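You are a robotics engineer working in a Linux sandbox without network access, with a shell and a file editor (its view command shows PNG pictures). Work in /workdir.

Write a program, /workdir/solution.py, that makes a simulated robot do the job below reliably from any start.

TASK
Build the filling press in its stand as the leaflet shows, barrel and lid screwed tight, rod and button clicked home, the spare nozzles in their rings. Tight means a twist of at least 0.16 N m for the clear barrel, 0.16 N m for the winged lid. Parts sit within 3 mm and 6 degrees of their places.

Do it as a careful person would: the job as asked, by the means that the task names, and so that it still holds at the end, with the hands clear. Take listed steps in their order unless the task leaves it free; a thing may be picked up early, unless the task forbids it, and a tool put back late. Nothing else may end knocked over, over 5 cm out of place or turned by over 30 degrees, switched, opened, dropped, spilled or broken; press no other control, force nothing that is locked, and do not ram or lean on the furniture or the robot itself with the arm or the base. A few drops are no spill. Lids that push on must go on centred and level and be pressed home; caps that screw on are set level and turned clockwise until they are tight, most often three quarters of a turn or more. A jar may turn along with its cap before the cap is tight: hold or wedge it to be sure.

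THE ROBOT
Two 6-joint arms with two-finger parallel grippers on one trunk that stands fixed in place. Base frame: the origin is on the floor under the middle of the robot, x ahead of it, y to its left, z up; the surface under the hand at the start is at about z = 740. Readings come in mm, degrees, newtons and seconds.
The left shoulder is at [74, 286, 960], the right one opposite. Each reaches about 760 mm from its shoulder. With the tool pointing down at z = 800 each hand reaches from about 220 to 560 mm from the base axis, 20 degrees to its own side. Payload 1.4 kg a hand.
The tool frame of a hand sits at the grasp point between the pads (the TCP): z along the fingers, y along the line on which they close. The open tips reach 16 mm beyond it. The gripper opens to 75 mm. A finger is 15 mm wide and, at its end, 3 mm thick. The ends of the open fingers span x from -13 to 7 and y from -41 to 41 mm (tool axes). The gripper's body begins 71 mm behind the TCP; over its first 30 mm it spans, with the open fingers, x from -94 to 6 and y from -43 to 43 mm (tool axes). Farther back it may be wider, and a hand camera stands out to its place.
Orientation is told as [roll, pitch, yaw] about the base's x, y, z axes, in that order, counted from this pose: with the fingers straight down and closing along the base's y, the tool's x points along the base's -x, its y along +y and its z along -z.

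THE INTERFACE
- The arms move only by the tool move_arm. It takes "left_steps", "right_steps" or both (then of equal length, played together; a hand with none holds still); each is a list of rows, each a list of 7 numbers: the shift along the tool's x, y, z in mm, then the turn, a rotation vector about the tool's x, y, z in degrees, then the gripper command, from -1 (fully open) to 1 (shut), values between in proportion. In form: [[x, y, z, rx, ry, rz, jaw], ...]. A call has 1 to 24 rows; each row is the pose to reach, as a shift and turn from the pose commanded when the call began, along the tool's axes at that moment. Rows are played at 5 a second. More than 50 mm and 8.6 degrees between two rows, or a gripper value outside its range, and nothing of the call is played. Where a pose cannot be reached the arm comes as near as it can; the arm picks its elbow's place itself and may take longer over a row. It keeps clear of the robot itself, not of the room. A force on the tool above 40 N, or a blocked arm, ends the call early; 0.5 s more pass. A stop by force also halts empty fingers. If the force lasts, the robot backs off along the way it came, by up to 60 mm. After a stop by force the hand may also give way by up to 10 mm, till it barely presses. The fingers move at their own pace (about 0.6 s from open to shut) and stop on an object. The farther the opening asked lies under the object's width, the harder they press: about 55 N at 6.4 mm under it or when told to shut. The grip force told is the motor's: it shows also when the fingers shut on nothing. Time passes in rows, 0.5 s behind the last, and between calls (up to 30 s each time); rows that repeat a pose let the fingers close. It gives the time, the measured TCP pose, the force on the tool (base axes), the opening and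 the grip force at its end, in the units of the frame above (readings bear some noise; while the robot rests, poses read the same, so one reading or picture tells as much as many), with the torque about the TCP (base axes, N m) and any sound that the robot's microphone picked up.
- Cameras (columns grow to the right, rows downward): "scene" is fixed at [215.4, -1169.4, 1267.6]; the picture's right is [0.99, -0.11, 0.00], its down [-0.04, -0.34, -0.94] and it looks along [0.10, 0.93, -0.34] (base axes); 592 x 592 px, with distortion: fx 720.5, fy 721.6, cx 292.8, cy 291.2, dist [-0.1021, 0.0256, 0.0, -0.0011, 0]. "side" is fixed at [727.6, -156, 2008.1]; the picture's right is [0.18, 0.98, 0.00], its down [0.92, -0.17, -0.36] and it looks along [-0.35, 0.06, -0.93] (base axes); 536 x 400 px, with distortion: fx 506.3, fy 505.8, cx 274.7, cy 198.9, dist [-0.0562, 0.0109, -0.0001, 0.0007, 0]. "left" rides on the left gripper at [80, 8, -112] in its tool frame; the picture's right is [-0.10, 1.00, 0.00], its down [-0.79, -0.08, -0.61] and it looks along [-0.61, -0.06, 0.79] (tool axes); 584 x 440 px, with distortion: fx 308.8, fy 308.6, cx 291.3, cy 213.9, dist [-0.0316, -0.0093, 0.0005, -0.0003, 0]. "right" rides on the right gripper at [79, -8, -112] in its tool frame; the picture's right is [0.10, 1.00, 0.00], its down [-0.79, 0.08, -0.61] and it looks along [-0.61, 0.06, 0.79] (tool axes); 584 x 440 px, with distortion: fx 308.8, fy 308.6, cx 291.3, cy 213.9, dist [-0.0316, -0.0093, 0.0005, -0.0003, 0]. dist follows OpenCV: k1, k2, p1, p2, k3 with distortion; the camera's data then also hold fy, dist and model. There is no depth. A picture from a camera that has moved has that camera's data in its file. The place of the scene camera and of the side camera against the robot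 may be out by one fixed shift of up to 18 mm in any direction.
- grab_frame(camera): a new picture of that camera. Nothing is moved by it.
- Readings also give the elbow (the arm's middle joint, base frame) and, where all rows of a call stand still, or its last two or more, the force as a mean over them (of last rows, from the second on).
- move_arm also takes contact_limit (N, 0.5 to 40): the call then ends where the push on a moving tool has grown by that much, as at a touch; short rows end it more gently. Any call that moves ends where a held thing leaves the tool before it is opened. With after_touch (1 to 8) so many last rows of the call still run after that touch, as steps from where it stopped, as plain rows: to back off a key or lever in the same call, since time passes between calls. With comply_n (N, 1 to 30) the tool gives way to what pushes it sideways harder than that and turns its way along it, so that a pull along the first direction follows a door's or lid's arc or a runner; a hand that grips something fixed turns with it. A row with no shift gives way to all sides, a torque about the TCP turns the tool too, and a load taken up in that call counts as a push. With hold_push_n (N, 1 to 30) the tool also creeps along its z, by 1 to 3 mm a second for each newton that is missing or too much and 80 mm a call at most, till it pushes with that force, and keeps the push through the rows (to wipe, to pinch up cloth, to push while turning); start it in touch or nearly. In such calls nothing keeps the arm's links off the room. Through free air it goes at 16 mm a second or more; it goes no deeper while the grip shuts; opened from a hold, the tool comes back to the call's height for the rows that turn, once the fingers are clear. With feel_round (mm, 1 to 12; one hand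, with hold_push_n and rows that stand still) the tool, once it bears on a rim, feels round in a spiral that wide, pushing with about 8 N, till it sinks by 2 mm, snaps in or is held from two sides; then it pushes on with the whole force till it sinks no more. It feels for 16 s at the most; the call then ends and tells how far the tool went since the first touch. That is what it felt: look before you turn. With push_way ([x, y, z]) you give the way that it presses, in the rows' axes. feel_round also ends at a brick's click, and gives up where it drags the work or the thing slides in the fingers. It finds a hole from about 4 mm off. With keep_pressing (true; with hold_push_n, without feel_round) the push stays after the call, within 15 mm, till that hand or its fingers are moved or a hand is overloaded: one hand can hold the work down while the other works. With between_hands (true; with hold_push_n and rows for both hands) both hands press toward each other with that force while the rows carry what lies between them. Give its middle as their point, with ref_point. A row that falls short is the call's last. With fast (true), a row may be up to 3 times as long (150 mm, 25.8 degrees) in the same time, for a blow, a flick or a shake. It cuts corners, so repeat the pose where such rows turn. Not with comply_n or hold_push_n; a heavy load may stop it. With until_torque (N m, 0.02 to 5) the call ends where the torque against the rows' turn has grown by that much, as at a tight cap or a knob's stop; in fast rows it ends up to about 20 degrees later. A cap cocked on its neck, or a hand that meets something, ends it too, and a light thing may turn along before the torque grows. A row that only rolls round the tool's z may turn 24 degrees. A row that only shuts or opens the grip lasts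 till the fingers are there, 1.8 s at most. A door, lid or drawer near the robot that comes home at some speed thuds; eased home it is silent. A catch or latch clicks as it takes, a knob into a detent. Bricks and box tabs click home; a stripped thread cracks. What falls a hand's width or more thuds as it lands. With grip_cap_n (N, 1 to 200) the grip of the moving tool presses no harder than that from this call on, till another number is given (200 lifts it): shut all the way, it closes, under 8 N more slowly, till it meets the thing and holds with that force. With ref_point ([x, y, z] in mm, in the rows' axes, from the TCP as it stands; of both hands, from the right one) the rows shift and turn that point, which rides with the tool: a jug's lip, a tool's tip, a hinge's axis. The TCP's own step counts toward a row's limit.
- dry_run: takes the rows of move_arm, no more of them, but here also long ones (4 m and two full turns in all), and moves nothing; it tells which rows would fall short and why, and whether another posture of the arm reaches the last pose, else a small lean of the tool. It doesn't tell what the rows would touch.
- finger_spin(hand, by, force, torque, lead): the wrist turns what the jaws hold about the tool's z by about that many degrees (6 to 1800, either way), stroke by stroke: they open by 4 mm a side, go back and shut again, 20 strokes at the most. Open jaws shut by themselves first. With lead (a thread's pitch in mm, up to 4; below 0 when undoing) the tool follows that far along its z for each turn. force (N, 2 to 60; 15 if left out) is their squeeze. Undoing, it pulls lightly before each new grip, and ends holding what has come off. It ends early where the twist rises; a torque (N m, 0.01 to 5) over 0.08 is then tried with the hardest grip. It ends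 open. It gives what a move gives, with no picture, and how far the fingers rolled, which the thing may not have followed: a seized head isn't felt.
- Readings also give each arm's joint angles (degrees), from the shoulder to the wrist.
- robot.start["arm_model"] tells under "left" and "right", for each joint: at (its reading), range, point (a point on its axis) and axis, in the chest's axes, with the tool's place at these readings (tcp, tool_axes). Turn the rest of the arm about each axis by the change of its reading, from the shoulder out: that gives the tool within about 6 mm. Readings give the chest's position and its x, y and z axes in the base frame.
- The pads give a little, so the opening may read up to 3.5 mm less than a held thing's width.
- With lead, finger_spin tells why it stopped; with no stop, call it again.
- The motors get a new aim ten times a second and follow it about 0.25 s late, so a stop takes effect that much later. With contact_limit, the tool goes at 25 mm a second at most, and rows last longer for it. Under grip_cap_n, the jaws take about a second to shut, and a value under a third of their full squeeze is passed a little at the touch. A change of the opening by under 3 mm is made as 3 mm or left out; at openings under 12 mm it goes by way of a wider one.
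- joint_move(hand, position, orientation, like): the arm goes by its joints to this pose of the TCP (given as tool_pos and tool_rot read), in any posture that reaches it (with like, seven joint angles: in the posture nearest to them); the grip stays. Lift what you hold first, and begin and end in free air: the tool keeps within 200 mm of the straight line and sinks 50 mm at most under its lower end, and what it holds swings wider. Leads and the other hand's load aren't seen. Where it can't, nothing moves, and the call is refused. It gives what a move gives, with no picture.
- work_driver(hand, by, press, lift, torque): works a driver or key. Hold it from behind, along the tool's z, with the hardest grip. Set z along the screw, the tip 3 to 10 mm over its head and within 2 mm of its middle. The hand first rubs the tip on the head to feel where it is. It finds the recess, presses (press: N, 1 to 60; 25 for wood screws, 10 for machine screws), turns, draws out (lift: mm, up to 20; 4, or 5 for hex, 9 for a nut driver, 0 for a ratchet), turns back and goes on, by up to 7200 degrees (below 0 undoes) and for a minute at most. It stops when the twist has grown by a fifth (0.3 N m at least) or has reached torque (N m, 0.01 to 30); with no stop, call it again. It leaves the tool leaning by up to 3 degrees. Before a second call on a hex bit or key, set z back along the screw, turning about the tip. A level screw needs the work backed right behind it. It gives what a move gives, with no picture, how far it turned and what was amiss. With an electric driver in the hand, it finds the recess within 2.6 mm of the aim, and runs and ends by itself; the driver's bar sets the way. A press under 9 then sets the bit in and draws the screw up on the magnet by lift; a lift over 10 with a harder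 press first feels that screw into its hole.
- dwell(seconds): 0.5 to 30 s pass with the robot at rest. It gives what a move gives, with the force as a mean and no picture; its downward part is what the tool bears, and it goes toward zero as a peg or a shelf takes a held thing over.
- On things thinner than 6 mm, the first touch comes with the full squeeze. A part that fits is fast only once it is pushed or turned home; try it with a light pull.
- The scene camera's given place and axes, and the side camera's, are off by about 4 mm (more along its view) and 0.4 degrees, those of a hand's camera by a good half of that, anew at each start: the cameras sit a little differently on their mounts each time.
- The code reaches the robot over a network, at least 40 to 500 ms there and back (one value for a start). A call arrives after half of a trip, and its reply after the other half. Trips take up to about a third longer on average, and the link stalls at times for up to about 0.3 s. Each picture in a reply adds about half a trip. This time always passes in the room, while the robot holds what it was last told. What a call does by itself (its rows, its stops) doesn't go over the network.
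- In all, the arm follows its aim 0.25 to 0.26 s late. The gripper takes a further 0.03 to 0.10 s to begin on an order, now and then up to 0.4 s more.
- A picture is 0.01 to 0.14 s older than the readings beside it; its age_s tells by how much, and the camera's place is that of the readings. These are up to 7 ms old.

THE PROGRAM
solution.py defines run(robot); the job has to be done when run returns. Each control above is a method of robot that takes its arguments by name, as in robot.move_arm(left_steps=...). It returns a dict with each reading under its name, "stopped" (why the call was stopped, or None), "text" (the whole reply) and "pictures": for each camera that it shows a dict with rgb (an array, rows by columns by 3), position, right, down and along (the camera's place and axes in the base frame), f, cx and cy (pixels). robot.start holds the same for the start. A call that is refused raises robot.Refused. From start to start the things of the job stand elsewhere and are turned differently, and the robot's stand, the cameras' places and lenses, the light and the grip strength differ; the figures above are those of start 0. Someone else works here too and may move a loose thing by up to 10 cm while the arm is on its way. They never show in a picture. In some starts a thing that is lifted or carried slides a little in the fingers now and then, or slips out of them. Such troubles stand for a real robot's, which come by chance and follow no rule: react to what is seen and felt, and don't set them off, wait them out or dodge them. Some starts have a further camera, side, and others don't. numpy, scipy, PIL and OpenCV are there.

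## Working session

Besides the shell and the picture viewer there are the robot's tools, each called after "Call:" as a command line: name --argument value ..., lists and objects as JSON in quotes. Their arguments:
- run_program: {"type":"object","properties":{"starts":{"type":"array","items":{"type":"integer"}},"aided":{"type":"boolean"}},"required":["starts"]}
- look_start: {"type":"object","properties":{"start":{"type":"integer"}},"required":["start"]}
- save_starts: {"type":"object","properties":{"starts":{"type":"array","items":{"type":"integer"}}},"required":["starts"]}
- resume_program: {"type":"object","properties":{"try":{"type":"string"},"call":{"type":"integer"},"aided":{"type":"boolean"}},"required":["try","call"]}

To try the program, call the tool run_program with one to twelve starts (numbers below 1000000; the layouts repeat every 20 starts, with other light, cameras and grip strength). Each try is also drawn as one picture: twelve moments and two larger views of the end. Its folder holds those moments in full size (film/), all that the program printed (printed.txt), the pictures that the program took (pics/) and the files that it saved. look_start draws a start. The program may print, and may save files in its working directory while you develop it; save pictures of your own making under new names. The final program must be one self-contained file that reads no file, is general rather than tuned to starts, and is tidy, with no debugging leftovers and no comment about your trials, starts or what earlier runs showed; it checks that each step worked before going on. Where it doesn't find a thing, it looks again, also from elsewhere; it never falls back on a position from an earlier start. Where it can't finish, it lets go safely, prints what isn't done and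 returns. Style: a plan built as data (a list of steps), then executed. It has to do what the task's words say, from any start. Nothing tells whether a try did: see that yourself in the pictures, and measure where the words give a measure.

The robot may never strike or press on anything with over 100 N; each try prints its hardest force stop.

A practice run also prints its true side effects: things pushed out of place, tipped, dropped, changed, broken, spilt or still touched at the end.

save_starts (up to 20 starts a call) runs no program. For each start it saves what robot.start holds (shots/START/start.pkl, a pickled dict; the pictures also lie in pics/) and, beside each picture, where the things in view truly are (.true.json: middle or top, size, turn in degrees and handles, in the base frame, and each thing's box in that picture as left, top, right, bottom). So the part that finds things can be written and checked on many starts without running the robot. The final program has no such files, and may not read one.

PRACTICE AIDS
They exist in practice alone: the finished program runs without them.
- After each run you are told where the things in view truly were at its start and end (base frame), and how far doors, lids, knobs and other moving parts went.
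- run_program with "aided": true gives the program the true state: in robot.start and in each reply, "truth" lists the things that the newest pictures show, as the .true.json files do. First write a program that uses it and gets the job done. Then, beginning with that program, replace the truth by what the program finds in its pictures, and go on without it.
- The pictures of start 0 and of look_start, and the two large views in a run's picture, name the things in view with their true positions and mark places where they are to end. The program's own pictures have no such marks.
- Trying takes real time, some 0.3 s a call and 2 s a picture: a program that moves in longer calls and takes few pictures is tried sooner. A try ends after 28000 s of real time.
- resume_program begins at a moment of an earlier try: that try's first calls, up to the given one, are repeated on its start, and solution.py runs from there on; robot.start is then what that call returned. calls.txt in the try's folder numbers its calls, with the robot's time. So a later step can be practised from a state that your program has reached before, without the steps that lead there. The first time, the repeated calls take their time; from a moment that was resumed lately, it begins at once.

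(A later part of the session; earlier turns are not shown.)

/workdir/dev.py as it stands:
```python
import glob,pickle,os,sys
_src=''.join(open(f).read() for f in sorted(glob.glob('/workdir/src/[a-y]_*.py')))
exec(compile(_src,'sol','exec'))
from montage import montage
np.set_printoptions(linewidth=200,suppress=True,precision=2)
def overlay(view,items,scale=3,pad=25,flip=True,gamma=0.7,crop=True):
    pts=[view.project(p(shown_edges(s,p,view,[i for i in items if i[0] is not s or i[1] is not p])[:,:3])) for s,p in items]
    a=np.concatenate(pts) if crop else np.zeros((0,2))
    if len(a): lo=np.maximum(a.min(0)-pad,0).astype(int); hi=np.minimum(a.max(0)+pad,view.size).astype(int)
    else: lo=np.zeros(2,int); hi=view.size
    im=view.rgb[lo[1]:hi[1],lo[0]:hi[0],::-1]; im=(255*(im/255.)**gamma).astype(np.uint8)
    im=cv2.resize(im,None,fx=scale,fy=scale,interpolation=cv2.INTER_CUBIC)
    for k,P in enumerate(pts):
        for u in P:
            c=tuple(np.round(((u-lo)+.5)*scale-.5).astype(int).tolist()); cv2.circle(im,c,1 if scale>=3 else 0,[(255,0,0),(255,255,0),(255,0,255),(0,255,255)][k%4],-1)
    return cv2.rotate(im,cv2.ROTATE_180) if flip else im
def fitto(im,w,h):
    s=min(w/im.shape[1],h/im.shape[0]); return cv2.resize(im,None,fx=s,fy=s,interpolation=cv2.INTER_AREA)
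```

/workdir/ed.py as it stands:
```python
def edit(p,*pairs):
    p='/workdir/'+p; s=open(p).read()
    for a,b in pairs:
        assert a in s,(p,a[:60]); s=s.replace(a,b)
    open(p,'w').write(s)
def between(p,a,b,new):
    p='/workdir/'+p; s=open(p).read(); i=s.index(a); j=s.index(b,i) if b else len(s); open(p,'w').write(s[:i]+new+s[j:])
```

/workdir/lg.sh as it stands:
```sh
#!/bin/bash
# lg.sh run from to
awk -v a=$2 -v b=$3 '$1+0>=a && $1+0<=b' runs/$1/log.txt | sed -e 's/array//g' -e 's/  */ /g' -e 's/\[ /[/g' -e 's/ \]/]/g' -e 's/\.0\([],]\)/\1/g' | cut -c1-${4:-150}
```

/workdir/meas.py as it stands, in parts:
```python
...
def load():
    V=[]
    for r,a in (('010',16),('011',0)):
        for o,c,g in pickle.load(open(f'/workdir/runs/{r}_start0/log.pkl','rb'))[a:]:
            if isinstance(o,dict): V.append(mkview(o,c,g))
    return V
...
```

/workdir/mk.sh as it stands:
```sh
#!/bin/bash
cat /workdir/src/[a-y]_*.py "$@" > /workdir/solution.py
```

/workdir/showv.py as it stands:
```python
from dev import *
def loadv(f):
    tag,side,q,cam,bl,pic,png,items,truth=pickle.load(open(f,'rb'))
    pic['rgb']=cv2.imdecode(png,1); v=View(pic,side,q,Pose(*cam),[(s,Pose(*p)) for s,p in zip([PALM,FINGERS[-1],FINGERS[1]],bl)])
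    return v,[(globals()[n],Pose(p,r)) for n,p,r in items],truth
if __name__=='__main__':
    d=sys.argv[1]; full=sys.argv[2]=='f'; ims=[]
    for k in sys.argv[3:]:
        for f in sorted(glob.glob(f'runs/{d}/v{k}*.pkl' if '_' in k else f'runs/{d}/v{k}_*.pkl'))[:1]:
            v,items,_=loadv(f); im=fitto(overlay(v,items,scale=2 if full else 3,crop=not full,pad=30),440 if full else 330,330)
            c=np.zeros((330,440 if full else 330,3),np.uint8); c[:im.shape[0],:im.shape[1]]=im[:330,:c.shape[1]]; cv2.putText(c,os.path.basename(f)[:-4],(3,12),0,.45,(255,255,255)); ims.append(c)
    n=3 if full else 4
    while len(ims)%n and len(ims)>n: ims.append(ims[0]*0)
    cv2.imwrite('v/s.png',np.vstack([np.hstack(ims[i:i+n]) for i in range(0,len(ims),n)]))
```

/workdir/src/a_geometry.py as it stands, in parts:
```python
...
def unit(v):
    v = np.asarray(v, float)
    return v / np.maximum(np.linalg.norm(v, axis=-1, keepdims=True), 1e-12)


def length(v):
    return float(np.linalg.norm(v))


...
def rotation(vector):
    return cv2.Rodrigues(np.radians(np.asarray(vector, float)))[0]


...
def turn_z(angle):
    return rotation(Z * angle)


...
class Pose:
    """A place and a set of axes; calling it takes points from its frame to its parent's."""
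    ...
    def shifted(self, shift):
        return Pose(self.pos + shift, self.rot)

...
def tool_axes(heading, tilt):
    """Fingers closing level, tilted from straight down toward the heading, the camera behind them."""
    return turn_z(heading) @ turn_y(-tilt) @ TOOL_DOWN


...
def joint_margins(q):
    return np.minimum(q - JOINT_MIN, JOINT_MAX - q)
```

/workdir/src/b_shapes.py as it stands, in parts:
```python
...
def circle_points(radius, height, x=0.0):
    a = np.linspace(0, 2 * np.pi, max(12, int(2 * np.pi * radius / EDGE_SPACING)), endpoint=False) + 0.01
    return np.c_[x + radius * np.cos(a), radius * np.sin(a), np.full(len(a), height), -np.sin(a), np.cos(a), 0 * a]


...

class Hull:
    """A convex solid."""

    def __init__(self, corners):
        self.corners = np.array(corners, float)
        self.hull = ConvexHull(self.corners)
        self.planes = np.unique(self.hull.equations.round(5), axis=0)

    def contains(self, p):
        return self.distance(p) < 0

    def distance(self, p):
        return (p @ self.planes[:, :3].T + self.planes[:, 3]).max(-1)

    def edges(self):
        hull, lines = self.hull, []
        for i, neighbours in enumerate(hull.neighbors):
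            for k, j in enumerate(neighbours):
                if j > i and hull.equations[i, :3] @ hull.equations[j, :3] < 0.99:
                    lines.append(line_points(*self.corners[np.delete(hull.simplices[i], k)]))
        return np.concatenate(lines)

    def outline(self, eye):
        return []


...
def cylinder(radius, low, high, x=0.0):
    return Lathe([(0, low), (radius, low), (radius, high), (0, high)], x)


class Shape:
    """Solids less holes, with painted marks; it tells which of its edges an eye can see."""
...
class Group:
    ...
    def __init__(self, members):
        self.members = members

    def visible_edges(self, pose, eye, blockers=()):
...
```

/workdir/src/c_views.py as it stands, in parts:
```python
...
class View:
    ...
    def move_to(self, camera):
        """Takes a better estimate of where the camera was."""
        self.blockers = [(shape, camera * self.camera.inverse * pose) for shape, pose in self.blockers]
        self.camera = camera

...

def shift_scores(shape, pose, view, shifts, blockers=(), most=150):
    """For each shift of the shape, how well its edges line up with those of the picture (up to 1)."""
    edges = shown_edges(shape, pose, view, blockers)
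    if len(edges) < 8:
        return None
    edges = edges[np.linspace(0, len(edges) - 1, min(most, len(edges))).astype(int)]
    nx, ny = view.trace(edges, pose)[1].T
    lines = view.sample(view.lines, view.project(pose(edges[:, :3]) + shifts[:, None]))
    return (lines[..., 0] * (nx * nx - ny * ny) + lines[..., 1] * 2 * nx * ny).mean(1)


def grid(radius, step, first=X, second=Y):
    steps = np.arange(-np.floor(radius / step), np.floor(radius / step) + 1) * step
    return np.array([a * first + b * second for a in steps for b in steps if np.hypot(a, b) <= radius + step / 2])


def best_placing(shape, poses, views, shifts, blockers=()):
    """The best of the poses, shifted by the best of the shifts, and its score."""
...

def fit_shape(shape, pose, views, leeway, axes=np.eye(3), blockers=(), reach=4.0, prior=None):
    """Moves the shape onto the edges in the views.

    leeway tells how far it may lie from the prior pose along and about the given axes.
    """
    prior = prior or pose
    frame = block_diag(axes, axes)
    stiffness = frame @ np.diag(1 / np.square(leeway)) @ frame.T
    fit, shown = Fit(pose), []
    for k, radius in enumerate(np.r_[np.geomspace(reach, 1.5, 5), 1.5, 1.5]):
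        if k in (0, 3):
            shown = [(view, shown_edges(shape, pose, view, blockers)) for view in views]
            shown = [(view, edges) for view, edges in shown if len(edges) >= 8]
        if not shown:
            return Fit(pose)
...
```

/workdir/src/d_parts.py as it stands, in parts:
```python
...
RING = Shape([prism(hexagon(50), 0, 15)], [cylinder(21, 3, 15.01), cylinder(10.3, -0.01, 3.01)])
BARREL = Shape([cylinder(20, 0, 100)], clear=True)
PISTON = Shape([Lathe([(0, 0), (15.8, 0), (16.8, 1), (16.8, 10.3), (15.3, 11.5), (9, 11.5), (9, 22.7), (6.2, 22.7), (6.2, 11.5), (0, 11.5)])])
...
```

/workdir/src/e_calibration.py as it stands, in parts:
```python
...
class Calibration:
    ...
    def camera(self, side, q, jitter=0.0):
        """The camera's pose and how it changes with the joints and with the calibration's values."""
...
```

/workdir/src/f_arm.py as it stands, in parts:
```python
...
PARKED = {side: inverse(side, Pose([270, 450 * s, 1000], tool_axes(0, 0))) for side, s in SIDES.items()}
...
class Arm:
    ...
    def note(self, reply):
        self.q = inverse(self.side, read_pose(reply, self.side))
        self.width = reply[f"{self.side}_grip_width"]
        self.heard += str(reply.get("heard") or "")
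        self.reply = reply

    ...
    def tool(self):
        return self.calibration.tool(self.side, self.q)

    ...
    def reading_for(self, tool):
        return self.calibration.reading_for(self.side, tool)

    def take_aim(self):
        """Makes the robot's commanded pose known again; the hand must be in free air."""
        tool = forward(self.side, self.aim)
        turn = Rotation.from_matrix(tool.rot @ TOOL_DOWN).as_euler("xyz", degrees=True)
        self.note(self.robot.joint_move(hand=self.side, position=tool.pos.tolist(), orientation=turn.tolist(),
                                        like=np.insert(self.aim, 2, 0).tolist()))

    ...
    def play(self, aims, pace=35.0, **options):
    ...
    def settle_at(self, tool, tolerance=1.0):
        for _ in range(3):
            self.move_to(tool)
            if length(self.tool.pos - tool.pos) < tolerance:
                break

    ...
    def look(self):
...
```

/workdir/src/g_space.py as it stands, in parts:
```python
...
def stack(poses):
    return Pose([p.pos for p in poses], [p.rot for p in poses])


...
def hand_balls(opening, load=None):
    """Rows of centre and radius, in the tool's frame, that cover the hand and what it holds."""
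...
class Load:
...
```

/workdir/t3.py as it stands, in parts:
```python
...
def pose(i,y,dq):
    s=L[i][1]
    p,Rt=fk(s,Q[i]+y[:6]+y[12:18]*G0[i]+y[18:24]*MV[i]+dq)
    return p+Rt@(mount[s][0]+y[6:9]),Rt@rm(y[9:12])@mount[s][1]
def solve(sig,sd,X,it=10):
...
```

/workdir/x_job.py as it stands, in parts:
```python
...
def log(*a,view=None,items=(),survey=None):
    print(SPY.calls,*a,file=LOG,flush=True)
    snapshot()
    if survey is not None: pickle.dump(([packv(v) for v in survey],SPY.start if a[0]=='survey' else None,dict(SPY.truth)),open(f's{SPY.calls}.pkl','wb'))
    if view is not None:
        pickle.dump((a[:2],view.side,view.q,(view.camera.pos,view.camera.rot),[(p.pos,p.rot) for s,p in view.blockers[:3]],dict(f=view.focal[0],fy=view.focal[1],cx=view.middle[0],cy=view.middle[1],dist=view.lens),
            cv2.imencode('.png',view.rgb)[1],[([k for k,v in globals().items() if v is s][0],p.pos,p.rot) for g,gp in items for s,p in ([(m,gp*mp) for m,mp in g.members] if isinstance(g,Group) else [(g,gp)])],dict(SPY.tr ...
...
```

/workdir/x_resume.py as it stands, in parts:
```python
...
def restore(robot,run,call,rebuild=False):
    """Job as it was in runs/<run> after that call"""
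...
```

```bash
cd /workdir && for r in 026_start0 027_start5; do ./lg.sh $r 0 9000 200 | grep -v find; echo; done
```

```text
311 survey 24
312 take lid right tilt -30 2.5 [229.34 -282.82 740.] to goal
316 measure lid 0.84 304 [3.37 0.62 -0.25 0.01 0.02 -0.18]
320 grip [1.65 -0.01 0.4 -0.06 -0.17 -0.04] 47.9
323 wider 0.7 0.63 [-1.13 0.99 -0.93 1.6 0.22 -2.27]
323 in hand 0.63 260 [-1.47 1.13 -0.76 0.35 -1.19 -2.44]
327 in hand 0.8 282 [0.35 0.11 -0.06 0.58 1.86 -0.51]
327 measure stand 0.57 447 [2.5 1.47 -0.31 0. 0.01 -1.15]
331 over at [-0.6 0.8 15.6] lean [0.2 0.1] yaw 29.9 F [0.5 -0.2 -0.4]
332 touch at [-1.9 1.7 8.8] lean [0.1 0.6] yaw 30.1 F [1.2 0.1 -2.]
333 rocked at [-1.6 1.3 9.1] lean [0.3 0.7] yaw 29.9 F [0.7 0.1 -3.3]
334 rocked at [-1.8 1.1 8.9] lean [0.2 0.8] yaw 30.0 F [0.5 0.1 -3.3]
335 rocked at [-3.2 0.2 9.3] lean [0.1 0.6] yaw 29.9 F [-0.1 0.5 -3.]
339 in hand 0.81 274 [-0.09 -0.08 -0.14 0.38 -1.22 -0.23]
339 measure stand 0.71 507 [-0.41 0.33 -0.02 0.02 0.01 -1.21]
344 over at [-0.5 1.1 14.4] lean [0.4 0.] yaw 29.9 F [0. 0.2 0.7]
345 touch at [-1.6 -1.3 13.9] lean [-0.6 0.6] yaw 30.1 F [1. 0.4 -2.4]
346 rocked at [-2.8 -1.5 9.3] lean [-0.1 0.7] yaw 29.9 F [-0.4 0.6 -2.8]
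347 rocked at [-2.8 -1.2 9.] lean [-0. 0.8] yaw 29.7 F [-0.1 0.6 -2.8]
348 rocked at [-1.5 0.5 9.] lean [0.6 0.5] yaw 29.9 F [0.2 0.5 -2.8]
352 in hand 0.81 276 [0.03 -0.05 -0.06 0.29 -0.14 -0.34]
352 measure stand 0.71 442 [-0.56 -0.19 0.52 0.01 -0.05 -0.03]
358 over at [1.3 -1.8 15.1] lean [0.3 -0.3] yaw 30.1 F [-0.2 0.2 0.7]
359 touch at [-0.9 -2.7 13.6] lean [-0.8 0.3] yaw 30.1 F [0.8 0.2 -2.4]
360 rocked at [-0.7 -3.4 14.4] lean [-0.9 0.1] yaw 29.9 F [0.2 0.1 -4.1]
361 rocked at [-1.4 -1.5 8.7] lean [0.1 0.6] yaw 30.0 F [0.2 0.2 -3.1]
362 rocked at [-2.8 -1.4 8.1] lean [0.2 0.7] yaw 29.7 F [0.1 0.4 -2.9]
363 down at [-3. -1. 8.4] lean [0. 0.3] yaw 29.8 F [0.3 -0.1 -3.3]
365 ([440, -89, 894], [882, 906], -67, 1) ([440, -89, 837], [787, 888], 88, 1)
366 turned 20.0 [0.09]
368 ([439, -88, 894], [882, 906], -87, 1) ([440, -88, 837], [787, 888], 85, 1)

450 survey 24
451 take lid left tilt 37 2.5 [380.98 -98.43 740.] to goal
454 measure lid 0.82 354 [-0.26 -2.04 0.49 -0.04 0.08 0.4]
457 grip [0.84 -0.85 0.41 -0.1 -0.03 0.08] 47.9
460 in hand 0.86 297 [-0.12 -0.58 0.3 0.38 0.5 -0.08]
463 in hand 0.86 305 [0.12 -0.11 -0.1 0.47 0.23 0.31]
463 measure stand 0.75 507 [-1.76 0.03 0.98 -0.24 0.07 -0.48]
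469 over at [-0.7 -0.3 17.1] lean [-0.2 -0.] yaw 90.0 F [0.1 -0.1 -0.1]
470 touch at [1.6 2.3 10.7] lean [0.8 -0.3] yaw 89.9 F [0.7 -0.4 -2.]
471 rocked at [-0. -0. 1.1] lean [-0.5 -0.1] yaw 89.8 F [-1.2 0.3 -1.4]
472 down at [1.6 1.7 -0.2] lean [-0.1 -0.3] yaw 89.8 F [-0.5 -0. -2.4]
474 ([576, 26, 888], [876, 900], 180, 1) ([577, 25, 837], [787, 887], -123, 180)
476 turned 40.0 [0.16 0.16]
478 ([576, 24, 888], [876, 900], 140, 0) ([577, 25, 837], [787, 887], -125, 180)
```

```bash
cd /workdir && sed -n 186,192p runs/021_start0/calls.txt; ./lg.sh 021_start0 177 195; cat > x_e1.py <<'EOF'
def run(robot):
    j=restore(robot,'021_start0',189,rebuild=True)
    for a in j.arms.values():
        a.note(robot.dwell(seconds=0.5)); a.aim=a.q
    a=j.arms['right']; a.opening=0; a.take_aim(); b=j.arms['left']
    tag,side,q,cam,bl,pic,png,items,truth=pickle.load(open('/workdir/runs/021_start0/v189_hand_.pkl','rb'))
    t=j.things['barrel']; t.pose=None
    a.load=Load(t,t.holds[0],a.tool.inverse*Pose(*items[0][1:]))
    log(a.load.pose.pos,a.load.pose.rot)
    rng=np.random.default_rng(0)
    def sweep(end):
        best=None
        for _ in range(6000):
            ta=Pose([rng.uniform(300,450),rng.uniform(-120,60),rng.uniform(950,1050)],tool_axes(rng.uniform(-60,120),rng.uniform(0,90))@turn_z(rng.uniform(-110,110)))
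            if joint_margins(a.reading_for(ta)).min()<6: continue
            P=ta*a.load.pose; c=P([0,0,end]); out=P.axis*(1 if end>50 else -1)
            w=unit(np.cross(out,rng.normal(size=3)))
            zb=rotation(out*12)@w
            yb=out*rng.choice([-1,1]); rot=np.c_[np.cross(yb,zb),yb,zb]
            tb=Pose(c-rot@[62,8,-35],rot)
            if joint_margins(b.reading_for(tb)).min()<6 or tb.pos[2]<930: continue
            A=hand_balls(41); B=hand_balls(0); pa,pb=ta(A[:,:3]),tb(B[:,:3])
            g=(distance_matrix(pa,pb)-A[:,3:]-B[:,3]).min()
            if min(pa[:,2].min(),pb[:,2].min())<900: continue
            if best is None or g>best[0]: best=g,ta,tb
        return best
    for end in (4,96):
        g,ta,tb=sweep(end); log(end,g,ta.pos,tb.pos)
        if g<8: continue
        a.play([a.reading_for(a.tool.shifted(Z*120))]) if a.tool.pos[2]<900 else None
        a.play([a.reading_for(ta)]); b.opening=0
        b.play([b.reading_for(tb.shifted(-tb.axis*90))]); b.settle_at(tb,1.5)
        log('  look',str(end),view=b.look())
        b.move_to(tb.shifted(-tb.axis*90)); b.play([PARKED['left']])
EOF
./mk.sh x_job.py x_resume.py x_e1.py
```

```text
186 291.0 s move_arm
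187 292.8 s move_arm
188 293.9 s dwell
189 294.0 s grab_frame
190 297.8 s move_arm
191 300.9 s move_arm
192 302.0 s dwell
177 measure stand 0.85 533 [-0.14 -0.21 1.83 -0.09 0.22 -0.07]
177 check yellow nozzle 0.77 145 [-0.53 0.54 2.6 -1.28 0.43 -2.33]
177 truth ([442, -89, 782], [763, 801], -19, 0)
177 ===== barrel
177 take barrel right tilt -45 70 [468.08 -288.4 760.4] ('relay', ([325., -300., 740.]), np.True_)
181 measure barrel 0.72 298 [1.79 1.68 -1.83 -0.02 0.17 0.11]
186 grip [0.68 1.17 -0.11 0.02 0.1 0.18] 39.8
189 wider 0.76 0.68 [-2.61 -0.22 2.41 0.1 -0.15 0.28]
189 in hand 0.68 298 [-0.29 -0.23 0.17 0.09 -0.04 0.38]
193 in hand 0.88 298 [2.28 0.31 -1.45 0.02 0.65 0.08]
195 put down [-0.73 -0.28 3.99 -0.41 0.4 0.23]
```

Call:
resume_program --try "021_start0" --call 189 --aided true

```text
start 0: the program ran to its end; ended at 380 s after 22 calls; force stops 0; side effects: fp barrel is still touched; picture: runs/028_start0/film.png
truly, at the start (base frame, mm): press stand middle [446.0, -48.0, 765.0], turned 84.0 degrees; nozzle ring middle [353.0, -226.0, 747.0], turned -128.0 degrees; pink nozzle middle [250.0, 192.0, 759.0], turned -4.0 degrees; yellow nozzle middle [358.0, 189.0, 759.0], turned 24.0 degrees; green nozzle middle [426.0, 105.0, 759.0], turned -93.0 degrees; piston middle [510.0, -185.0, 751.0], turned -85.0 degrees; clear barrel middle [517.0, -280.0, 760.0], turned -174.0 degrees; plunger rod middle [227.0, -50.0, 798.0], turned -103.0 degrees; winged lid middle [230.0, -279.0, 751.0], turned 124.0 degrees; thumb button middle [329.0, -7.0, 752.0], turned 128.0 degrees; drying block middle [242.0, 14.0, 756.0], turned -103.0 degrees; green felt pen middle [347.0, 364.0, 758.0], turned -90.0 degrees; leaflet middle [689.0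, 11.0, 873.0], turned -76.0 degrees; pen rest middle [347.0, 359.0, 749.0], turned -90.0 degrees; thumb nut middle [422.0, 370.0, 747.0], turned -90.0 degrees; crank handle middle [247.0, 410.0, 756.0], turned -90.0 degrees
truly, at the end (base frame, mm): press stand middle [446.0, -48.0, 765.0], turned 84.0 degrees; nozzle ring middle [442.0, -89.0, 791.0], turned -95.0 degrees; pink nozzle middle [452.0, 13.0, 779.0], turned 119.0 degrees; yellow nozzle middle [442.0, -89.0, 782.0], turned -19.0 degrees; green nozzle middle [447.0, -29.0, 779.0], turned -117.0 degrees; piston middle [510.0, -185.0, 751.0], turned -85.0 degrees; clear barrel middle [369.0, -56.0, 967.0], turned -49.0 degrees; plunger rod middle [227.0, -50.0, 798.0], turned -103.0 degrees; winged lid middle [230.0, -279.0, 751.0], turned 124.0 degrees; thumb button middle [329.0, -7.0, 752.0], turned 128.0 degrees; crank handle middle [247.0, 410.0, 756.0], turned -90.0 degrees; rubber chuck middle [247.0, 475.0, 750.0], turned -90.0 degrees; drying block middle [242.0, 14.0, 756.0], turned -103.0 degrees; small wheel middle [327.0, 475.0, 754.0], turned -90.0 degrees; green felt pen middle [347.0, 364.0, 758.0], turned -90.0 degrees; drive wheel middle [302.0, 570.0, 753.0], turned -90.0 degrees
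```

```bash
cd /workdir && ./lg.sh 028_start0 0 9000 200 | grep -v find; ls runs/028_start0/pics | tail -4
```

```text
189 survey 24
190 [-53.87 -0.29 64.77] [[-0.7 -0.01 0.71]
 [-0. 1. 0.01]
 [-0.71 0. -0.7]]
190 4 65.40380721812254 [329.17 7.26 1046.29] [424.71 12.88 978.47]
198 look 4
200 96 29.22834910992106 [353.62 -89.22 971.05] [354.68 -103.99 1043.07]
207 look 96
233_left.json
233_left.png
243_left.json
243_left.png
```

```bash
cd /workdir && python3 - <<'EOF'
import cv2,numpy as np
a=[cv2.imread(f'runs/028_start0/pics/{k}_left.png') for k in (233,243)]
a=[cv2.resize(i[0:300,120:460],None,fx=1.9,fy=1.9,interpolation=cv2.INTER_CUBIC) for i in a]
cv2.imwrite('v/s.png',np.hstack(a))
EOF
```

```text
(no output)
```

View /workdir/v/s.png

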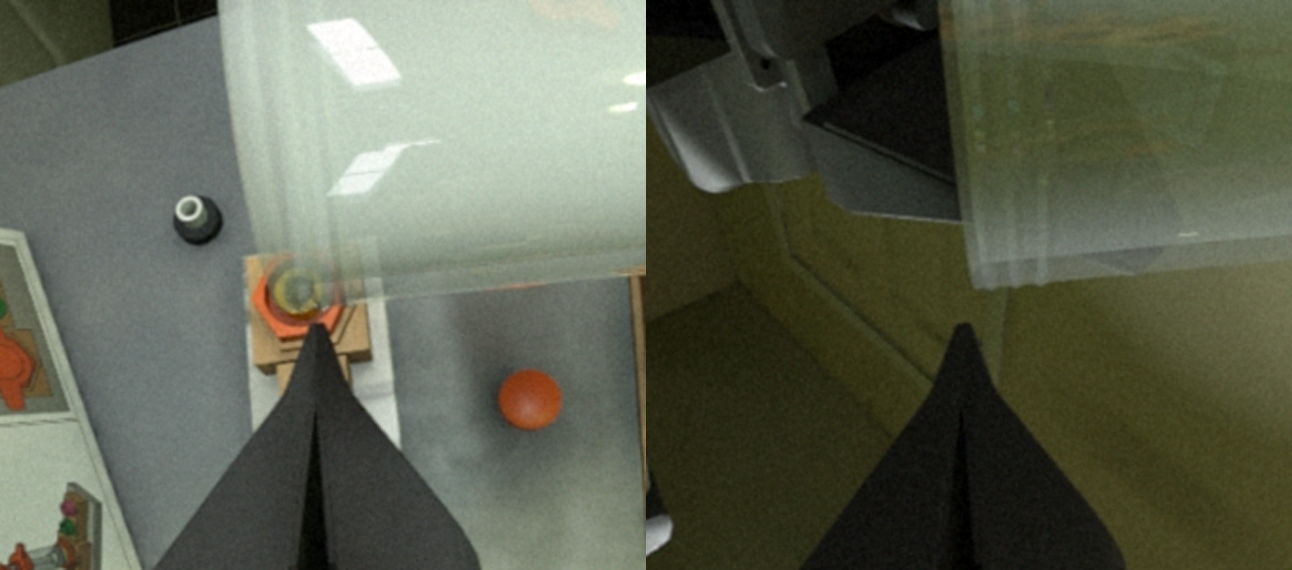

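```bash
cd /workdir && cat > t19.py <<'EOF'
from showv import *
def tube(inner,outer=20,both=True):
    s=Shape([cylinder(outer,0,100)],marks=[circle_points(inner,z) for z in (0,100)],clear=True); return s
models={'old':BARREL,'i17.2':tube(17.2),'i17.5':tube(17.5),'i17':tube(17.0)}
fs=[f for d in ('021_start0','021_start1','021_start3','021_start5') for f in sorted(glob.glob(f'runs/{d}/v*.pkl'))]
ims=[]; rng=np.random.default_rng(0); res={k:[] for k in models}
for f in fs:
    if not('barrel' in f or 'hand' in f): continue
    raw=pickle.load(open(f,'rb'))
    if raw[7][0][0]!='BARREL': continue
    v,items,tr=loadv(f); p=items[0][1]
    if fit_shape(BARREL,p,[v],(1,1,1,1,1,1)).match<0.5: continue
    line=f[5:-4].ljust(36)
    for k,m in models.items():
        out=[]
        for t in range(6):
            q=p.shifted(rng.normal(size=3)*[2,2,.7]); q=best_placing(m,[q],[v],grid(8,1))[0]
            fit=fit_shape(m,q,[v],(3,3,1.5,.3,.3,3),reach=3); out.append((fit.match,*fit.pose(Z*50)))
        out=np.array(out); d=out[:,1:].mean(0)-p(Z*50); res[k].append((out[:,0].mean(),out[:,1:].std(0).sum()))
        line+=f' | {out[:,0].mean():.2f} sd{out[:,1:].std(0).sum():4.1f} d{length(d):4.1f}'
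        if k=='i17.2' and len(ims)<12 and ('measure' in f or 'check' in f):
            im=fitto(overlay(v,[(m,fit.pose)],pad=10),320,400); c=np.zeros((400,320,3),np.uint8); c[:im.shape[0],:im.shape[1]]=im; ims.append(c)
    print(line)
for k in res: print(k,np.mean(res[k],0))
ims=ims[:8]; cv2.imwrite('v/s.png',np.vstack([np.hstack(ims[:4]),np.hstack(ims[4:8])]))
EOF
python3 t19.py
```

```text
021_start0/v181_measure_barrel       | 0.79 sd 3.4 d 1.0 | 0.72 sd 0.3 d 0.5 | 0.71 sd 0.2 d 0.6 | 0.71 sd 1.5 d 0.5
021_start0/v189_hand_                | 0.76 sd 4.1 d 1.0 | 0.78 sd 1.7 d 3.8 | 0.75 sd 1.0 d 3.2 | 0.76 sd 1.9 d 3.4
021_start0/v193_hand_                | 0.88 sd 0.1 d 0.1 | 0.78 sd 0.2 d 0.1 | 0.83 sd 0.0 d 0.3 | 0.81 sd 0.1 d 0.1
021_start0/v200_measure_barrel       | 0.84 sd 2.1 d 0.5 | 0.86 sd 0.2 d 3.8 | 0.81 sd 2.2 d 3.4 | 0.82 sd 3.2 d 3.1
021_start0/v208_hand_                | 0.76 sd 2.1 d 1.0 | 0.75 sd 1.0 d 2.3 | 0.76 sd 1.2 d 2.0 | 0.67 sd 2.8 d 1.8
021_start0/v211_hand_                | 0.77 sd 0.4 d 0.5 | 0.71 sd 3.3 d 2.4 | 0.72 sd 3.4 d 1.7 | 0.69 sd 2.8 d 1.9
021_start0/v311_check_barrel         | 0.83 sd 0.1 d 0.5 | 0.76 sd 0.2 d 0.3 | 0.76 sd 0.2 d 0.2 | 0.78 sd 0.1 d 0.3
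021_start1/v896_measure_barrel       | 0.80 sd 0.1 d 1.4 | 0.71 sd 0.3 d 1.2 | 0.71 sd 0.2 d 1.5 | 0.67 sd 0.1 d 1.0
021_start1/v904_hand_                | 0.71 sd 1.4 d 1.7 | 0.68 sd 1.2 d 2.8 | 0.64 sd 2.7 d 4.1 | 0.62 sd 3.2 d 2.7
021_start1/v908_hand_                | 0.64 sd 2.2 d 2.4 | 0.56 sd 1.3 d 2.9 | 0.61 sd 0.8 d 2.6 | 0.58 sd 0.5 d 2.9
021_start1/v917_measure_barrel       | 0.90 sd 0.1 d 1.0 | 0.80 sd 0.3 d 0.9 | 0.81 sd 0.1 d 1.0 | 0.82 sd 0.2 d 1.0
021_start1/v926_hand_                | 0.91 sd 0.0 d 0.1 | 0.79 sd 0.2 d 0.3 | 0.83 sd 0.0 d 0.1 | 0.72 sd 0.4 d 0.4
021_start1/v929_hand_                | 0.82 sd 0.1 d 0.0 | 0.75 sd 0.1 d 0.1 | 0.79 sd 0.2 d 0.2 | 0.72 sd 0.3 d 0.1
021_start3/v182_measure_barrel       | 0.72 sd 0.4 d 1.1 | 0.61 sd 0.8 d 1.2 | 0.57 sd 1.0 d 0.7 | 0.64 sd 1.3 d 0.9
021_start3/v189_hand_                | 0.72 sd 4.4 d 1.4 | 0.70 sd 0.9 d 0.8 | 0.77 sd 0.6 d 2.1 | 0.70 sd 0.8 d 0.2
021_start3/v192_hand_                | 0.74 sd 0.2 d 0.1 | 0.69 sd 0.2 d 0.2 | 0.76 sd 0.3 d 0.5 | 0.70 sd 0.2 d 0.3
021_start3/v200_measure_barrel       | 0.85 sd 2.9 d 2.9 | 0.84 sd 0.2 d 3.9 | 0.79 sd 0.5 d 3.9 | 0.86 sd 0.4 d 3.9
021_start3/v208_hand_                | 0.71 sd 0.6 d 0.4 | 0.78 sd 0.5 d 2.4 | 0.71 sd 3.8 d 2.0 | 0.70 sd 4.6 d 2.3
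021_start3/v211_hand_                | 0.73 sd 2.0 d 0.9 | 0.67 sd 3.0 d 1.6 | 0.72 sd 1.6 d 1.7 | 0.72 sd 3.1 d 1.8
021_start5/v283_measure_barrel       | 0.74 sd 0.2 d 0.9 | 0.60 sd 0.9 d 0.8 | 0.64 sd 0.4 d 1.5 | 0.61 sd 0.6 d 1.3
021_start5/v291_hand_                | 0.80 sd 0.1 d 0.4 | 0.75 sd 0.2 d 0.3 | 0.75 sd 0.1 d 0.4 | 0.76 sd 0.1 d 0.4
021_start5/v295_hand_                | 0.86 sd 0.0 d 0.0 | 0.71 sd 0.1 d 0.1 | 0.78 sd 0.5 d 0.4 | 0.72 sd 0.4 d 0.1
021_start5/v303_measure_barrel       | 0.85 sd 0.2 d 0.2 | 0.77 sd 0.3 d 0.4 | 0.78 sd 0.4 d 0.3 | 0.82 sd 0.8 d 0.6
021_start5/v311_hand_                | 0.73 sd 2.0 d 0.4 | 0.65 sd 1.8 d 1.0 | 0.68 sd 0.6 d 0.6 | 0.61 sd 0.8 d 0.3
021_start5/v314_hand_                | 0.81 sd 2.3 d 0.5 | 0.68 sd 1.4 d 0.1 | 0.72 sd 1.2 d 0.1 | 0.64 sd 1.6 d 0.2
021_start5/v450_check_barrel         | 0.87 sd 2.7 d 2.7 | 0.73 sd 2.5 d 1.5 | 0.72 sd 2.8 d 0.9 | 0.69 sd 1.0 d 1.0
old [0.79 1.32]
i17.2 [0.73 0.89]
i17.5 [0.73 1.  ]
i17 [0.71 1.26]
```

View /workdir/v/s.png

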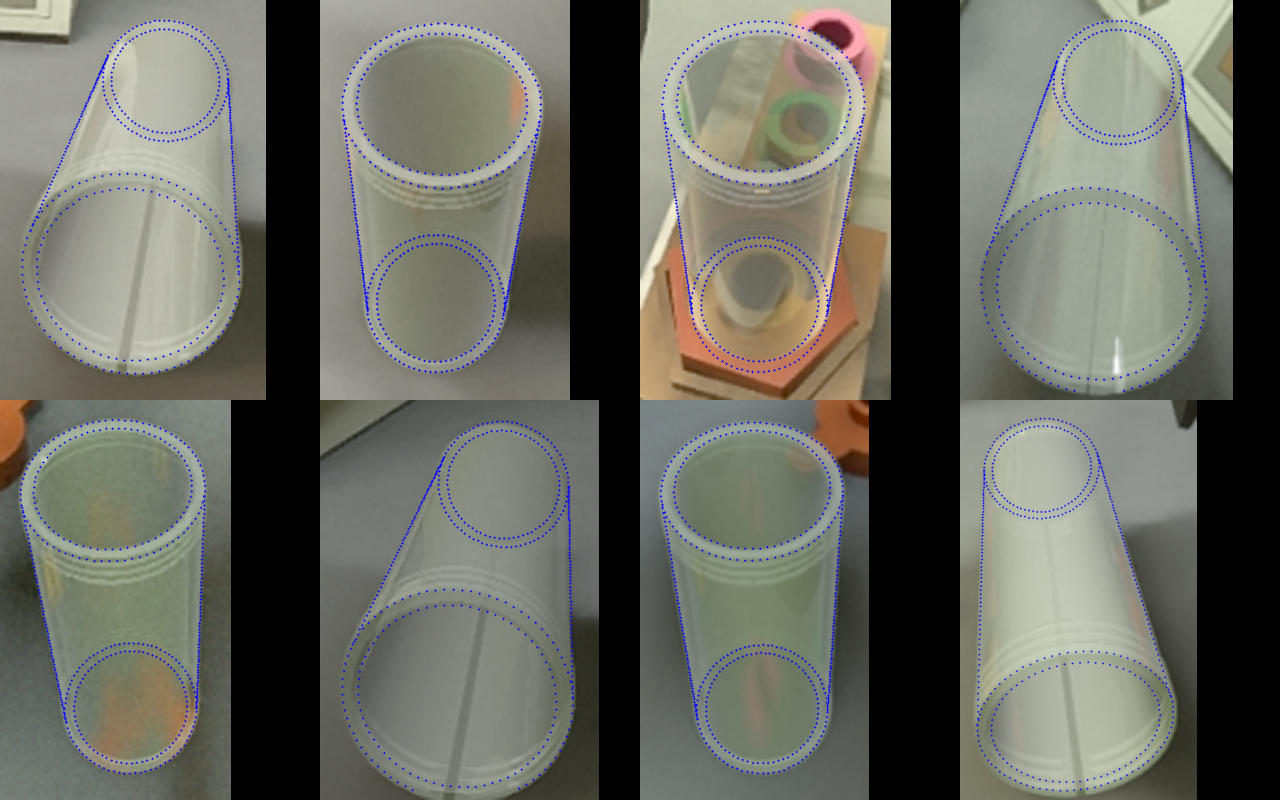

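```bash
cd /workdir && python3 - <<'EOF'
from ed import *
edit('src/b_shapes.py',('''class Hull:
    """A convex solid."""''','''class Tube(Lathe):
    """A clear tube, whose bore shows at the end that is nearer to the eye."""

    def __init__(self, radius, bore, height):
        super().__init__([(0, 0), (radius, 0), (radius, height), (0, height)])
        self.bore, self.height = bore, height

    def outline(self, eye):
        rim = circle_points(self.bore, self.height * (eye[2] > self.height / 2))
        return [*super().outline(eye), np.c_[rim, np.zeros((len(rim), 3))]]


class Hull:
    """A convex solid."""'''))
edit('src/d_parts.py',("Shape([cylinder(20, 0, 100)], clear=True)","Shape([Tube(20, 17.3, 100)], clear=True)"))
s=open('t19.py').read().replace("models={'old':BARREL,'i17.2':tube(17.2),'i17.5':tube(17.5),'i17':tube(17.0)}","models={'old':Shape([cylinder(20,0,100)],clear=True),'i17.2':Shape([Tube(20,17.2,100)],clear=True),'i17.4':Shape([Tube(20,17.4,100)],clear=True),'o':Shape([Tube(19.9,17.3,100)],clear=True),'o2':Shape([Tube(20.15,17.3,100)],clear=True)}")
open('t19.py','w').write(s)
EOF
python3 t19.py | cut -c4-
```

```text
_start0/v181_measure_barrel       | 0.79 sd 3.4 d 1.0 | 0.78 sd 1.1 d 0.4 | 0.77 sd 0.2 d 0.8 | 0.72 sd 1.4 d 0.5 | 0.79 sd 0.4 d 0.0
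_start0/v189_hand_                | 0.76 sd 3.6 d 0.8 | 0.69 sd 3.5 d 0.9 | 0.70 sd 1.0 d 2.5 | 0.68 sd 6.0 d 3.0 | 0.67 sd 7.0 d 0.4
_start0/v193_hand_                | 0.88 sd 0.0 d 0.1 | 0.80 sd 0.1 d 0.2 | 0.79 sd 0.1 d 0.2 | 0.79 sd 0.1 d 0.7 | 0.82 sd 0.1 d 1.1
_start0/v200_measure_barrel       | 0.82 sd 0.2 d 0.5 | 0.80 sd 3.4 d 2.8 | 0.83 sd 2.7 d 3.6 | 0.80 sd 3.8 d 3.0 | 0.84 sd 0.1 d 3.4
_start0/v208_hand_                | 0.79 sd 0.9 d 0.9 | 0.73 sd 3.0 d 1.7 | 0.71 sd 4.3 d 2.3 | 0.68 sd 2.9 d 2.6 | 0.78 sd 1.1 d 1.8
_start0/v211_hand_                | 0.77 sd 0.7 d 0.4 | 0.75 sd 2.6 d 1.3 | 0.76 sd 1.2 d 1.6 | 0.71 sd 2.0 d 1.6 | 0.76 sd 1.8 d 1.6
_start0/v311_check_barrel         | 0.83 sd 0.1 d 0.4 | 0.77 sd 0.1 d 0.5 | 0.77 sd 0.1 d 0.4 | 0.77 sd 0.1 d 1.1 | 0.77 sd 0.1 d 0.6
_start1/v896_measure_barrel       | 0.79 sd 0.1 d 1.3 | 0.78 sd 0.2 d 1.2 | 0.77 sd 0.2 d 1.5 | 0.78 sd 0.1 d 0.8 | 0.77 sd 0.1 d 2.2
_start1/v904_hand_                | 0.69 sd 1.7 d 0.9 | 0.66 sd 3.7 d 2.5 | 0.54 sd 4.6 d 2.0 | 0.64 sd 3.5 d 3.4 | 0.65 sd 2.9 d 3.1
_start1/v908_hand_                | 0.64 sd 2.6 d 3.1 | 0.61 sd 2.0 d 1.9 | 0.61 sd 1.8 d 1.6 | 0.61 sd 1.9 d 1.7 | 0.57 sd 1.6 d 2.5
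_start1/v917_measure_barrel       | 0.90 sd 0.1 d 1.0 | 0.83 sd 0.1 d 1.2 | 0.81 sd 0.1 d 1.1 | 0.80 sd 0.1 d 1.7 | 0.84 sd 0.1 d 0.2
_start1/v926_hand_                | 0.91 sd 0.0 d 0.1 | 0.79 sd 0.3 d 0.5 | 0.82 sd 0.0 d 0.3 | 0.81 sd 0.2 d 0.8 | 0.80 sd 0.3 d 0.5
_start1/v929_hand_                | 0.82 sd 0.3 d 0.1 | 0.76 sd 0.1 d 0.1 | 0.81 sd 0.1 d 0.1 | 0.77 sd 0.2 d 0.3 | 0.77 sd 0.9 d 1.0
_start3/v182_measure_barrel       | 0.71 sd 0.7 d 1.2 | 0.67 sd 0.9 d 1.4 | 0.70 sd 1.2 d 2.1 | 0.66 sd 1.5 d 1.1 | 0.69 sd 1.1 d 2.0
_start3/v189_hand_                | 0.72 sd 4.9 d 1.7 | 0.68 sd 4.5 d 1.6 | 0.64 sd 3.5 d 0.7 | 0.66 sd 6.1 d 2.7 | 0.71 sd 2.7 d 1.9
_start3/v192_hand_                | 0.75 sd 0.1 d 0.2 | 0.69 sd 0.2 d 0.5 | 0.68 sd 0.4 d 0.2 | 0.70 sd 0.2 d 0.6 | 0.72 sd 0.2 d 1.1
_start3/v200_measure_barrel       | 0.80 sd 3.2 d 2.1 | 0.82 sd 1.4 d 3.7 | 0.83 sd 0.1 d 4.1 | 0.80 sd 2.7 d 3.9 | 0.86 sd 0.1 d 3.4
_start3/v208_hand_                | 0.68 sd 0.9 d 0.6 | 0.76 sd 1.0 d 1.6 | 0.75 sd 0.9 d 1.6 | 0.67 sd 1.6 d 1.5 | 0.76 sd 1.5 d 1.7
_start3/v211_hand_                | 0.65 sd 1.5 d 0.8 | 0.73 sd 2.9 d 1.2 | 0.69 sd 1.2 d 0.6 | 0.65 sd 2.9 d 1.4 | 0.77 sd 1.4 d 1.4
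_start5/v283_measure_barrel       | 0.76 sd 1.4 d 1.4 | 0.69 sd 1.8 d 0.9 | 0.70 sd 1.0 d 1.2 | 0.68 sd 1.3 d 1.7 | 0.72 sd 1.8 d 0.8
_start5/v291_hand_                | 0.80 sd 0.1 d 0.4 | 0.77 sd 0.3 d 0.2 | 0.75 sd 0.1 d 0.3 | 0.74 sd 0.3 d 0.6 | 0.79 sd 0.3 d 0.7
_start5/v295_hand_                | 0.86 sd 0.0 d 0.0 | 0.74 sd 0.1 d 0.1 | 0.76 sd 0.6 d 0.5 | 0.73 sd 0.9 d 0.4 | 0.73 sd 0.5 d 0.6
_start5/v303_measure_barrel       | 0.85 sd 0.4 d 0.2 | 0.75 sd 0.3 d 0.3 | 0.76 sd 0.5 d 0.1 | 0.75 sd 0.5 d 0.4 | 0.77 sd 0.2 d 0.4
_start5/v311_hand_                | 0.72 sd 0.2 d 0.3 | 0.66 sd 1.8 d 0.7 | 0.67 sd 2.3 d 1.0 | 0.68 sd 1.7 d 0.6 | 0.67 sd 0.4 d 0.3
_start5/v314_hand_                | 0.79 sd 1.1 d 0.4 | 0.69 sd 1.3 d 0.4 | 0.71 sd 1.5 d 0.2 | 0.69 sd 1.5 d 0.4 | 0.71 sd 1.3 d 0.4
_start5/v450_check_barrel         | 0.85 sd 3.2 d 1.1 | 0.71 sd 2.7 d 1.6 | 0.73 sd 2.0 d 0.9 | 0.76 sd 2.2 d 1.3 | 0.76 sd 2.2 d 1.8
 [0.78 1.21]
.2 [0.73 1.52]
.4 [0.73 1.21]
0.72 1.76]
[0.75 1.15]
```

```bash
cd /workdir && cp -r src bak/src_$(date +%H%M) && python3 - <<'EOF'
from ed import *
s=open('src/c_views.py').read()
a=s.index('def grid('); b=s.index('def fit_shape(')
s=s[:a]+'''def grid(radius, step):
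    """Points of a level square grid within the radius."""
    steps = np.arange(-np.floor(radius / step), np.floor(radius / step) + 1) * step
    points = np.stack(np.meshgrid(steps, steps, [0]), -1).reshape(-1, 3)
    return points[np.linalg.norm(points, axis=1) <= radius + step / 2]


'''+s[b:].rstrip('\n')+'''


def search_shape(shape, poses, view, leeway, axes=np.eye(3), blockers=()):
    """Slides each of the poses across the picture by up to three times the leeway, and fits the one that lines up best."""
    spread = axes @ np.diag(np.square(leeway[:3])) @ axes.T
    sight = poses[0](shape.centre) - view.camera.pos
    across = np.linalg.svd(sight[None])[2][1:]
    slides = grid(3 * max(leeway[:3]), 1.2 * length(sight) / view.focal[0])[:, :2]
    shifts = slides @ np.linalg.solve(across @ spread @ across.T, across @ spread)
    unlikely = (shifts @ np.linalg.inv(spread) * shifts).sum(1) / 9
    shifts, unlikely = shifts[unlikely <= 1], unlikely[unlikely <= 1]
    best, score = poses[0], -np.inf
    for pose in poses:
        scores = shift_scores(shape, pose, view, shifts, blockers) - 0.06 * unlikely
        if scores.max() > score:
            best, score = pose.shifted(shifts[scores.argmax()]), scores.max()
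    return fit_shape(shape, best, [view], leeway, axes, blockers, reach=2.5)


'''
s=s.replace('''    if len(edges) < 8:
        return None
    edges = edges[np.linspace''','''    if len(edges) < 8:
        return np.zeros(len(shifts))
    edges = edges[np.linspace''').replace('most=150','most=200').replace(", reach=4.0, prior=None):",", reach=4.0):").replace("leeway tells how far it may lie from the prior pose along","leeway tells how far it may lie from the pose along").replace("    prior = prior or pose\n    frame = block_diag(axes, axes)","    prior, frame = pose, block_diag(axes, axes)")
open('src/c_views.py','w').write(s)
edit('src/b_shapes.py',("        self.members = members\n","        self.members, self.centre = members, np.mean([place(shape.centre) for shape, place in members], 0)\n"))
EOF
grep -n "best_placing\|grid(" src/*.py; cat > t19.py <<'EOF'
from showv import *
models={'old':Shape([cylinder(20,0,100)],clear=True),'both':Shape([cylinder(20,0,100)],marks=[circle_points(17.3,z) for z in (0,100)],clear=True),'near':Shape([Tube(20,17.3,100)],clear=True),'o2':Shape([Tube(20.15,17.3,100)],clear=True)}
fs=[f for d in ('021_start0','021_start1','021_start3','021_start5') for f in sorted(glob.glob(f'runs/{d}/v*.pkl'))]
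rng=np.random.default_rng(0); res={k:[] for k in models}
for f in fs:
    if not('barrel' in f or 'hand' in f): continue
    raw=pickle.load(open(f,'rb'))
    if raw[7][0][0]!='BARREL': continue
    v,items,tr=loadv(f); p=items[0][1]
    if fit_shape(models['old'],p,[v],(1,1,1,1,1,1)).match<0.5: continue
    line=f[9:-4].ljust(30)
    for k,m in models.items():
        out=[]
        for t in range(6):
            q=p.shifted(rng.normal(size=3)*[2,2,.7]); fit=search_shape(m,[q],v,(3,3,1.5,.3,.3,3)); out.append((fit.match,*fit.pose(Z*50)))
        out=np.array(out); d=out[:,1:].mean(0)-p(Z*50); res[k].append((out[:,0].mean(),out[:,1:].std(0).sum()))
        line+=f' | {out[:,0].mean():.2f} sd{out[:,1:].std(0).sum():4.1f} d{length(d):4.1f}'
    print(line)
for k in res: print(k,np.mean(res[k],0))
EOF
python3 t19.py
```

```text
src/c_views.py:115:def grid(radius, step):
src/c_views.py:118:    points = np.stack(np.meshgrid(steps, steps, [0]), -1).reshape(-1, 3)
src/c_views.py:158:    slides = grid(3 * max(leeway[:3]), 1.2 * length(sight) / view.focal[0])[:, :2]
src/g_space.py:193:        points = grid(400, 25) + [450, 0, TABLE]
src/h_find.py:27:        x, y = np.meshgrid(*((np.arange(n) - c) / f for n, c, f in zip(view.size, view.middle, view.focal)))
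src/i_scene.py:136:        pose = best_placing(shape, poses, [view], grid(search, 1), blockers)[0]
src/i_scene.py:163:            pose = best_placing(shape, poses, [view], grid(14, 1, tool.rot[:, 0], tool.axis))[0]
start0/v181_measure_barrel     | 0.81 sd 1.5 d 0.4 | 0.68 sd 1.2 d 0.1 | 0.75 sd 1.7 d 0.2 | 0.80 sd 0.3 d 0.0
start0/v189_hand_              | 0.71 sd 2.5 d 0.9 | 0.73 sd 1.3 d 2.7 | 0.69 sd 2.2 d 1.8 | 0.74 sd 1.4 d 1.6
start0/v193_hand_              | 0.88 sd 0.1 d 0.1 | 0.78 sd 0.1 d 0.2 | 0.76 sd 0.1 d 0.0 | 0.82 sd 0.1 d 1.0
start0/v200_measure_barrel     | 0.83 sd 3.4 d 1.0 | 0.86 sd 0.1 d 4.0 | 0.84 sd 0.1 d 4.2 | 0.84 sd 0.1 d 3.4
start0/v208_hand_              | 0.79 sd 1.1 d 0.7 | 0.80 sd 0.1 d 2.3 | 0.76 sd 1.1 d 2.0 | 0.78 sd 1.2 d 1.5
start0/v211_hand_              | 0.76 sd 0.4 d 0.3 | 0.71 sd 2.9 d 2.3 | 0.76 sd 1.6 d 0.5 | 0.74 sd 1.8 d 1.6
start0/v311_check_barrel       | 0.83 sd 0.1 d 0.5 | 0.77 sd 0.1 d 0.3 | 0.77 sd 0.2 d 0.5 | 0.76 sd 0.1 d 0.5
start1/v896_measure_barrel     | 0.80 sd 0.1 d 1.5 | 0.71 sd 0.2 d 1.3 | 0.77 sd 0.2 d 1.4 | 0.77 sd 0.2 d 2.1
start1/v904_hand_              | 0.72 sd 3.0 d 0.5 | 0.66 sd 3.0 d 2.2 | 0.68 sd 2.7 d 2.2 | 0.75 sd 0.3 d 2.2
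start1/v908_hand_              | 0.66 sd 2.1 d 2.2 | 0.60 sd 0.6 d 2.8 | 0.61 sd 1.4 d 1.4 | 0.60 sd 1.4 d 2.5
start1/v917_measure_barrel     | 0.90 sd 0.1 d 1.1 | 0.79 sd 0.2 d 0.9 | 0.80 sd 0.1 d 1.2 | 0.84 sd 0.2 d 0.2
start1/v926_hand_              | 0.91 sd 0.0 d 0.1 | 0.80 sd 0.2 d 0.2 | 0.81 sd 0.3 d 0.5 | 0.80 sd 0.3 d 0.4
start1/v929_hand_              | 0.82 sd 0.1 d 0.1 | 0.76 sd 0.5 d 0.1 | 0.78 sd 0.2 d 0.2 | 0.78 sd 0.2 d 0.8
start3/v182_measure_barrel     | 0.69 sd 1.3 d 0.9 | 0.62 sd 0.9 d 0.4 | 0.66 sd 1.5 d 0.9 | 0.70 sd 0.4 d 1.8
start3/v189_hand_              | 0.72 sd 0.8 d 0.5 | 0.75 sd 0.6 d 2.5 | 0.70 sd 3.4 d 2.1 | 0.71 sd 2.2 d 1.3
start3/v192_hand_              | 0.77 sd 0.1 d 0.1 | 0.72 sd 0.4 d 0.1 | 0.69 sd 0.3 d 0.2 | 0.73 sd 0.2 d 1.2
start3/v200_measure_barrel     | 0.85 sd 3.5 d 2.8 | 0.80 sd 0.6 d 3.8 | 0.83 sd 0.3 d 4.1 | 0.86 sd 0.2 d 3.4
start3/v208_hand_              | 0.80 sd 1.5 d 1.1 | 0.79 sd 0.5 d 2.6 | 0.74 sd 1.1 d 1.3 | 0.78 sd 0.1 d 1.8
start3/v211_hand_              | 0.74 sd 1.7 d 0.8 | 0.74 sd 2.0 d 1.8 | 0.69 sd 2.3 d 1.1 | 0.79 sd 0.1 d 1.7
start5/v283_measure_barrel     | 0.74 sd 1.6 d 1.1 | 0.61 sd 0.9 d 1.0 | 0.72 sd 0.4 d 0.9 | 0.73 sd 1.7 d 1.4
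start5/v291_hand_              | 0.80 sd 0.1 d 0.4 | 0.72 sd 1.0 d 0.3 | 0.76 sd 0.3 d 0.1 | 0.79 sd 0.0 d 0.7
start5/v295_hand_              | 0.86 sd 0.0 d 0.0 | 0.73 sd 0.5 d 0.2 | 0.73 sd 0.6 d 0.3 | 0.73 sd 0.6 d 0.6
start5/v303_measure_barrel     | 0.85 sd 0.2 d 0.1 | 0.77 sd 0.2 d 0.3 | 0.75 sd 0.2 d 0.2 | 0.77 sd 0.5 d 0.4
start5/v311_hand_              | 0.73 sd 2.3 d 0.4 | 0.64 sd 1.6 d 0.1 | 0.67 sd 2.0 d 0.6 | 0.67 sd 0.7 d 0.4
start5/v314_hand_              | 0.80 sd 0.4 d 0.2 | 0.68 sd 1.8 d 0.7 | 0.71 sd 1.4 d 0.3 | 0.73 sd 1.3 d 0.3
start5/v450_check_barrel       | 0.86 sd 3.2 d 1.8 | 0.75 sd 2.5 d 1.3 | 0.75 sd 2.3 d 0.8 | 0.76 sd 1.4 d 2.2
old [0.79 1.2 ]
both [0.73 0.93]
near [0.74 1.07]
o2 [0.76 0.64]
```

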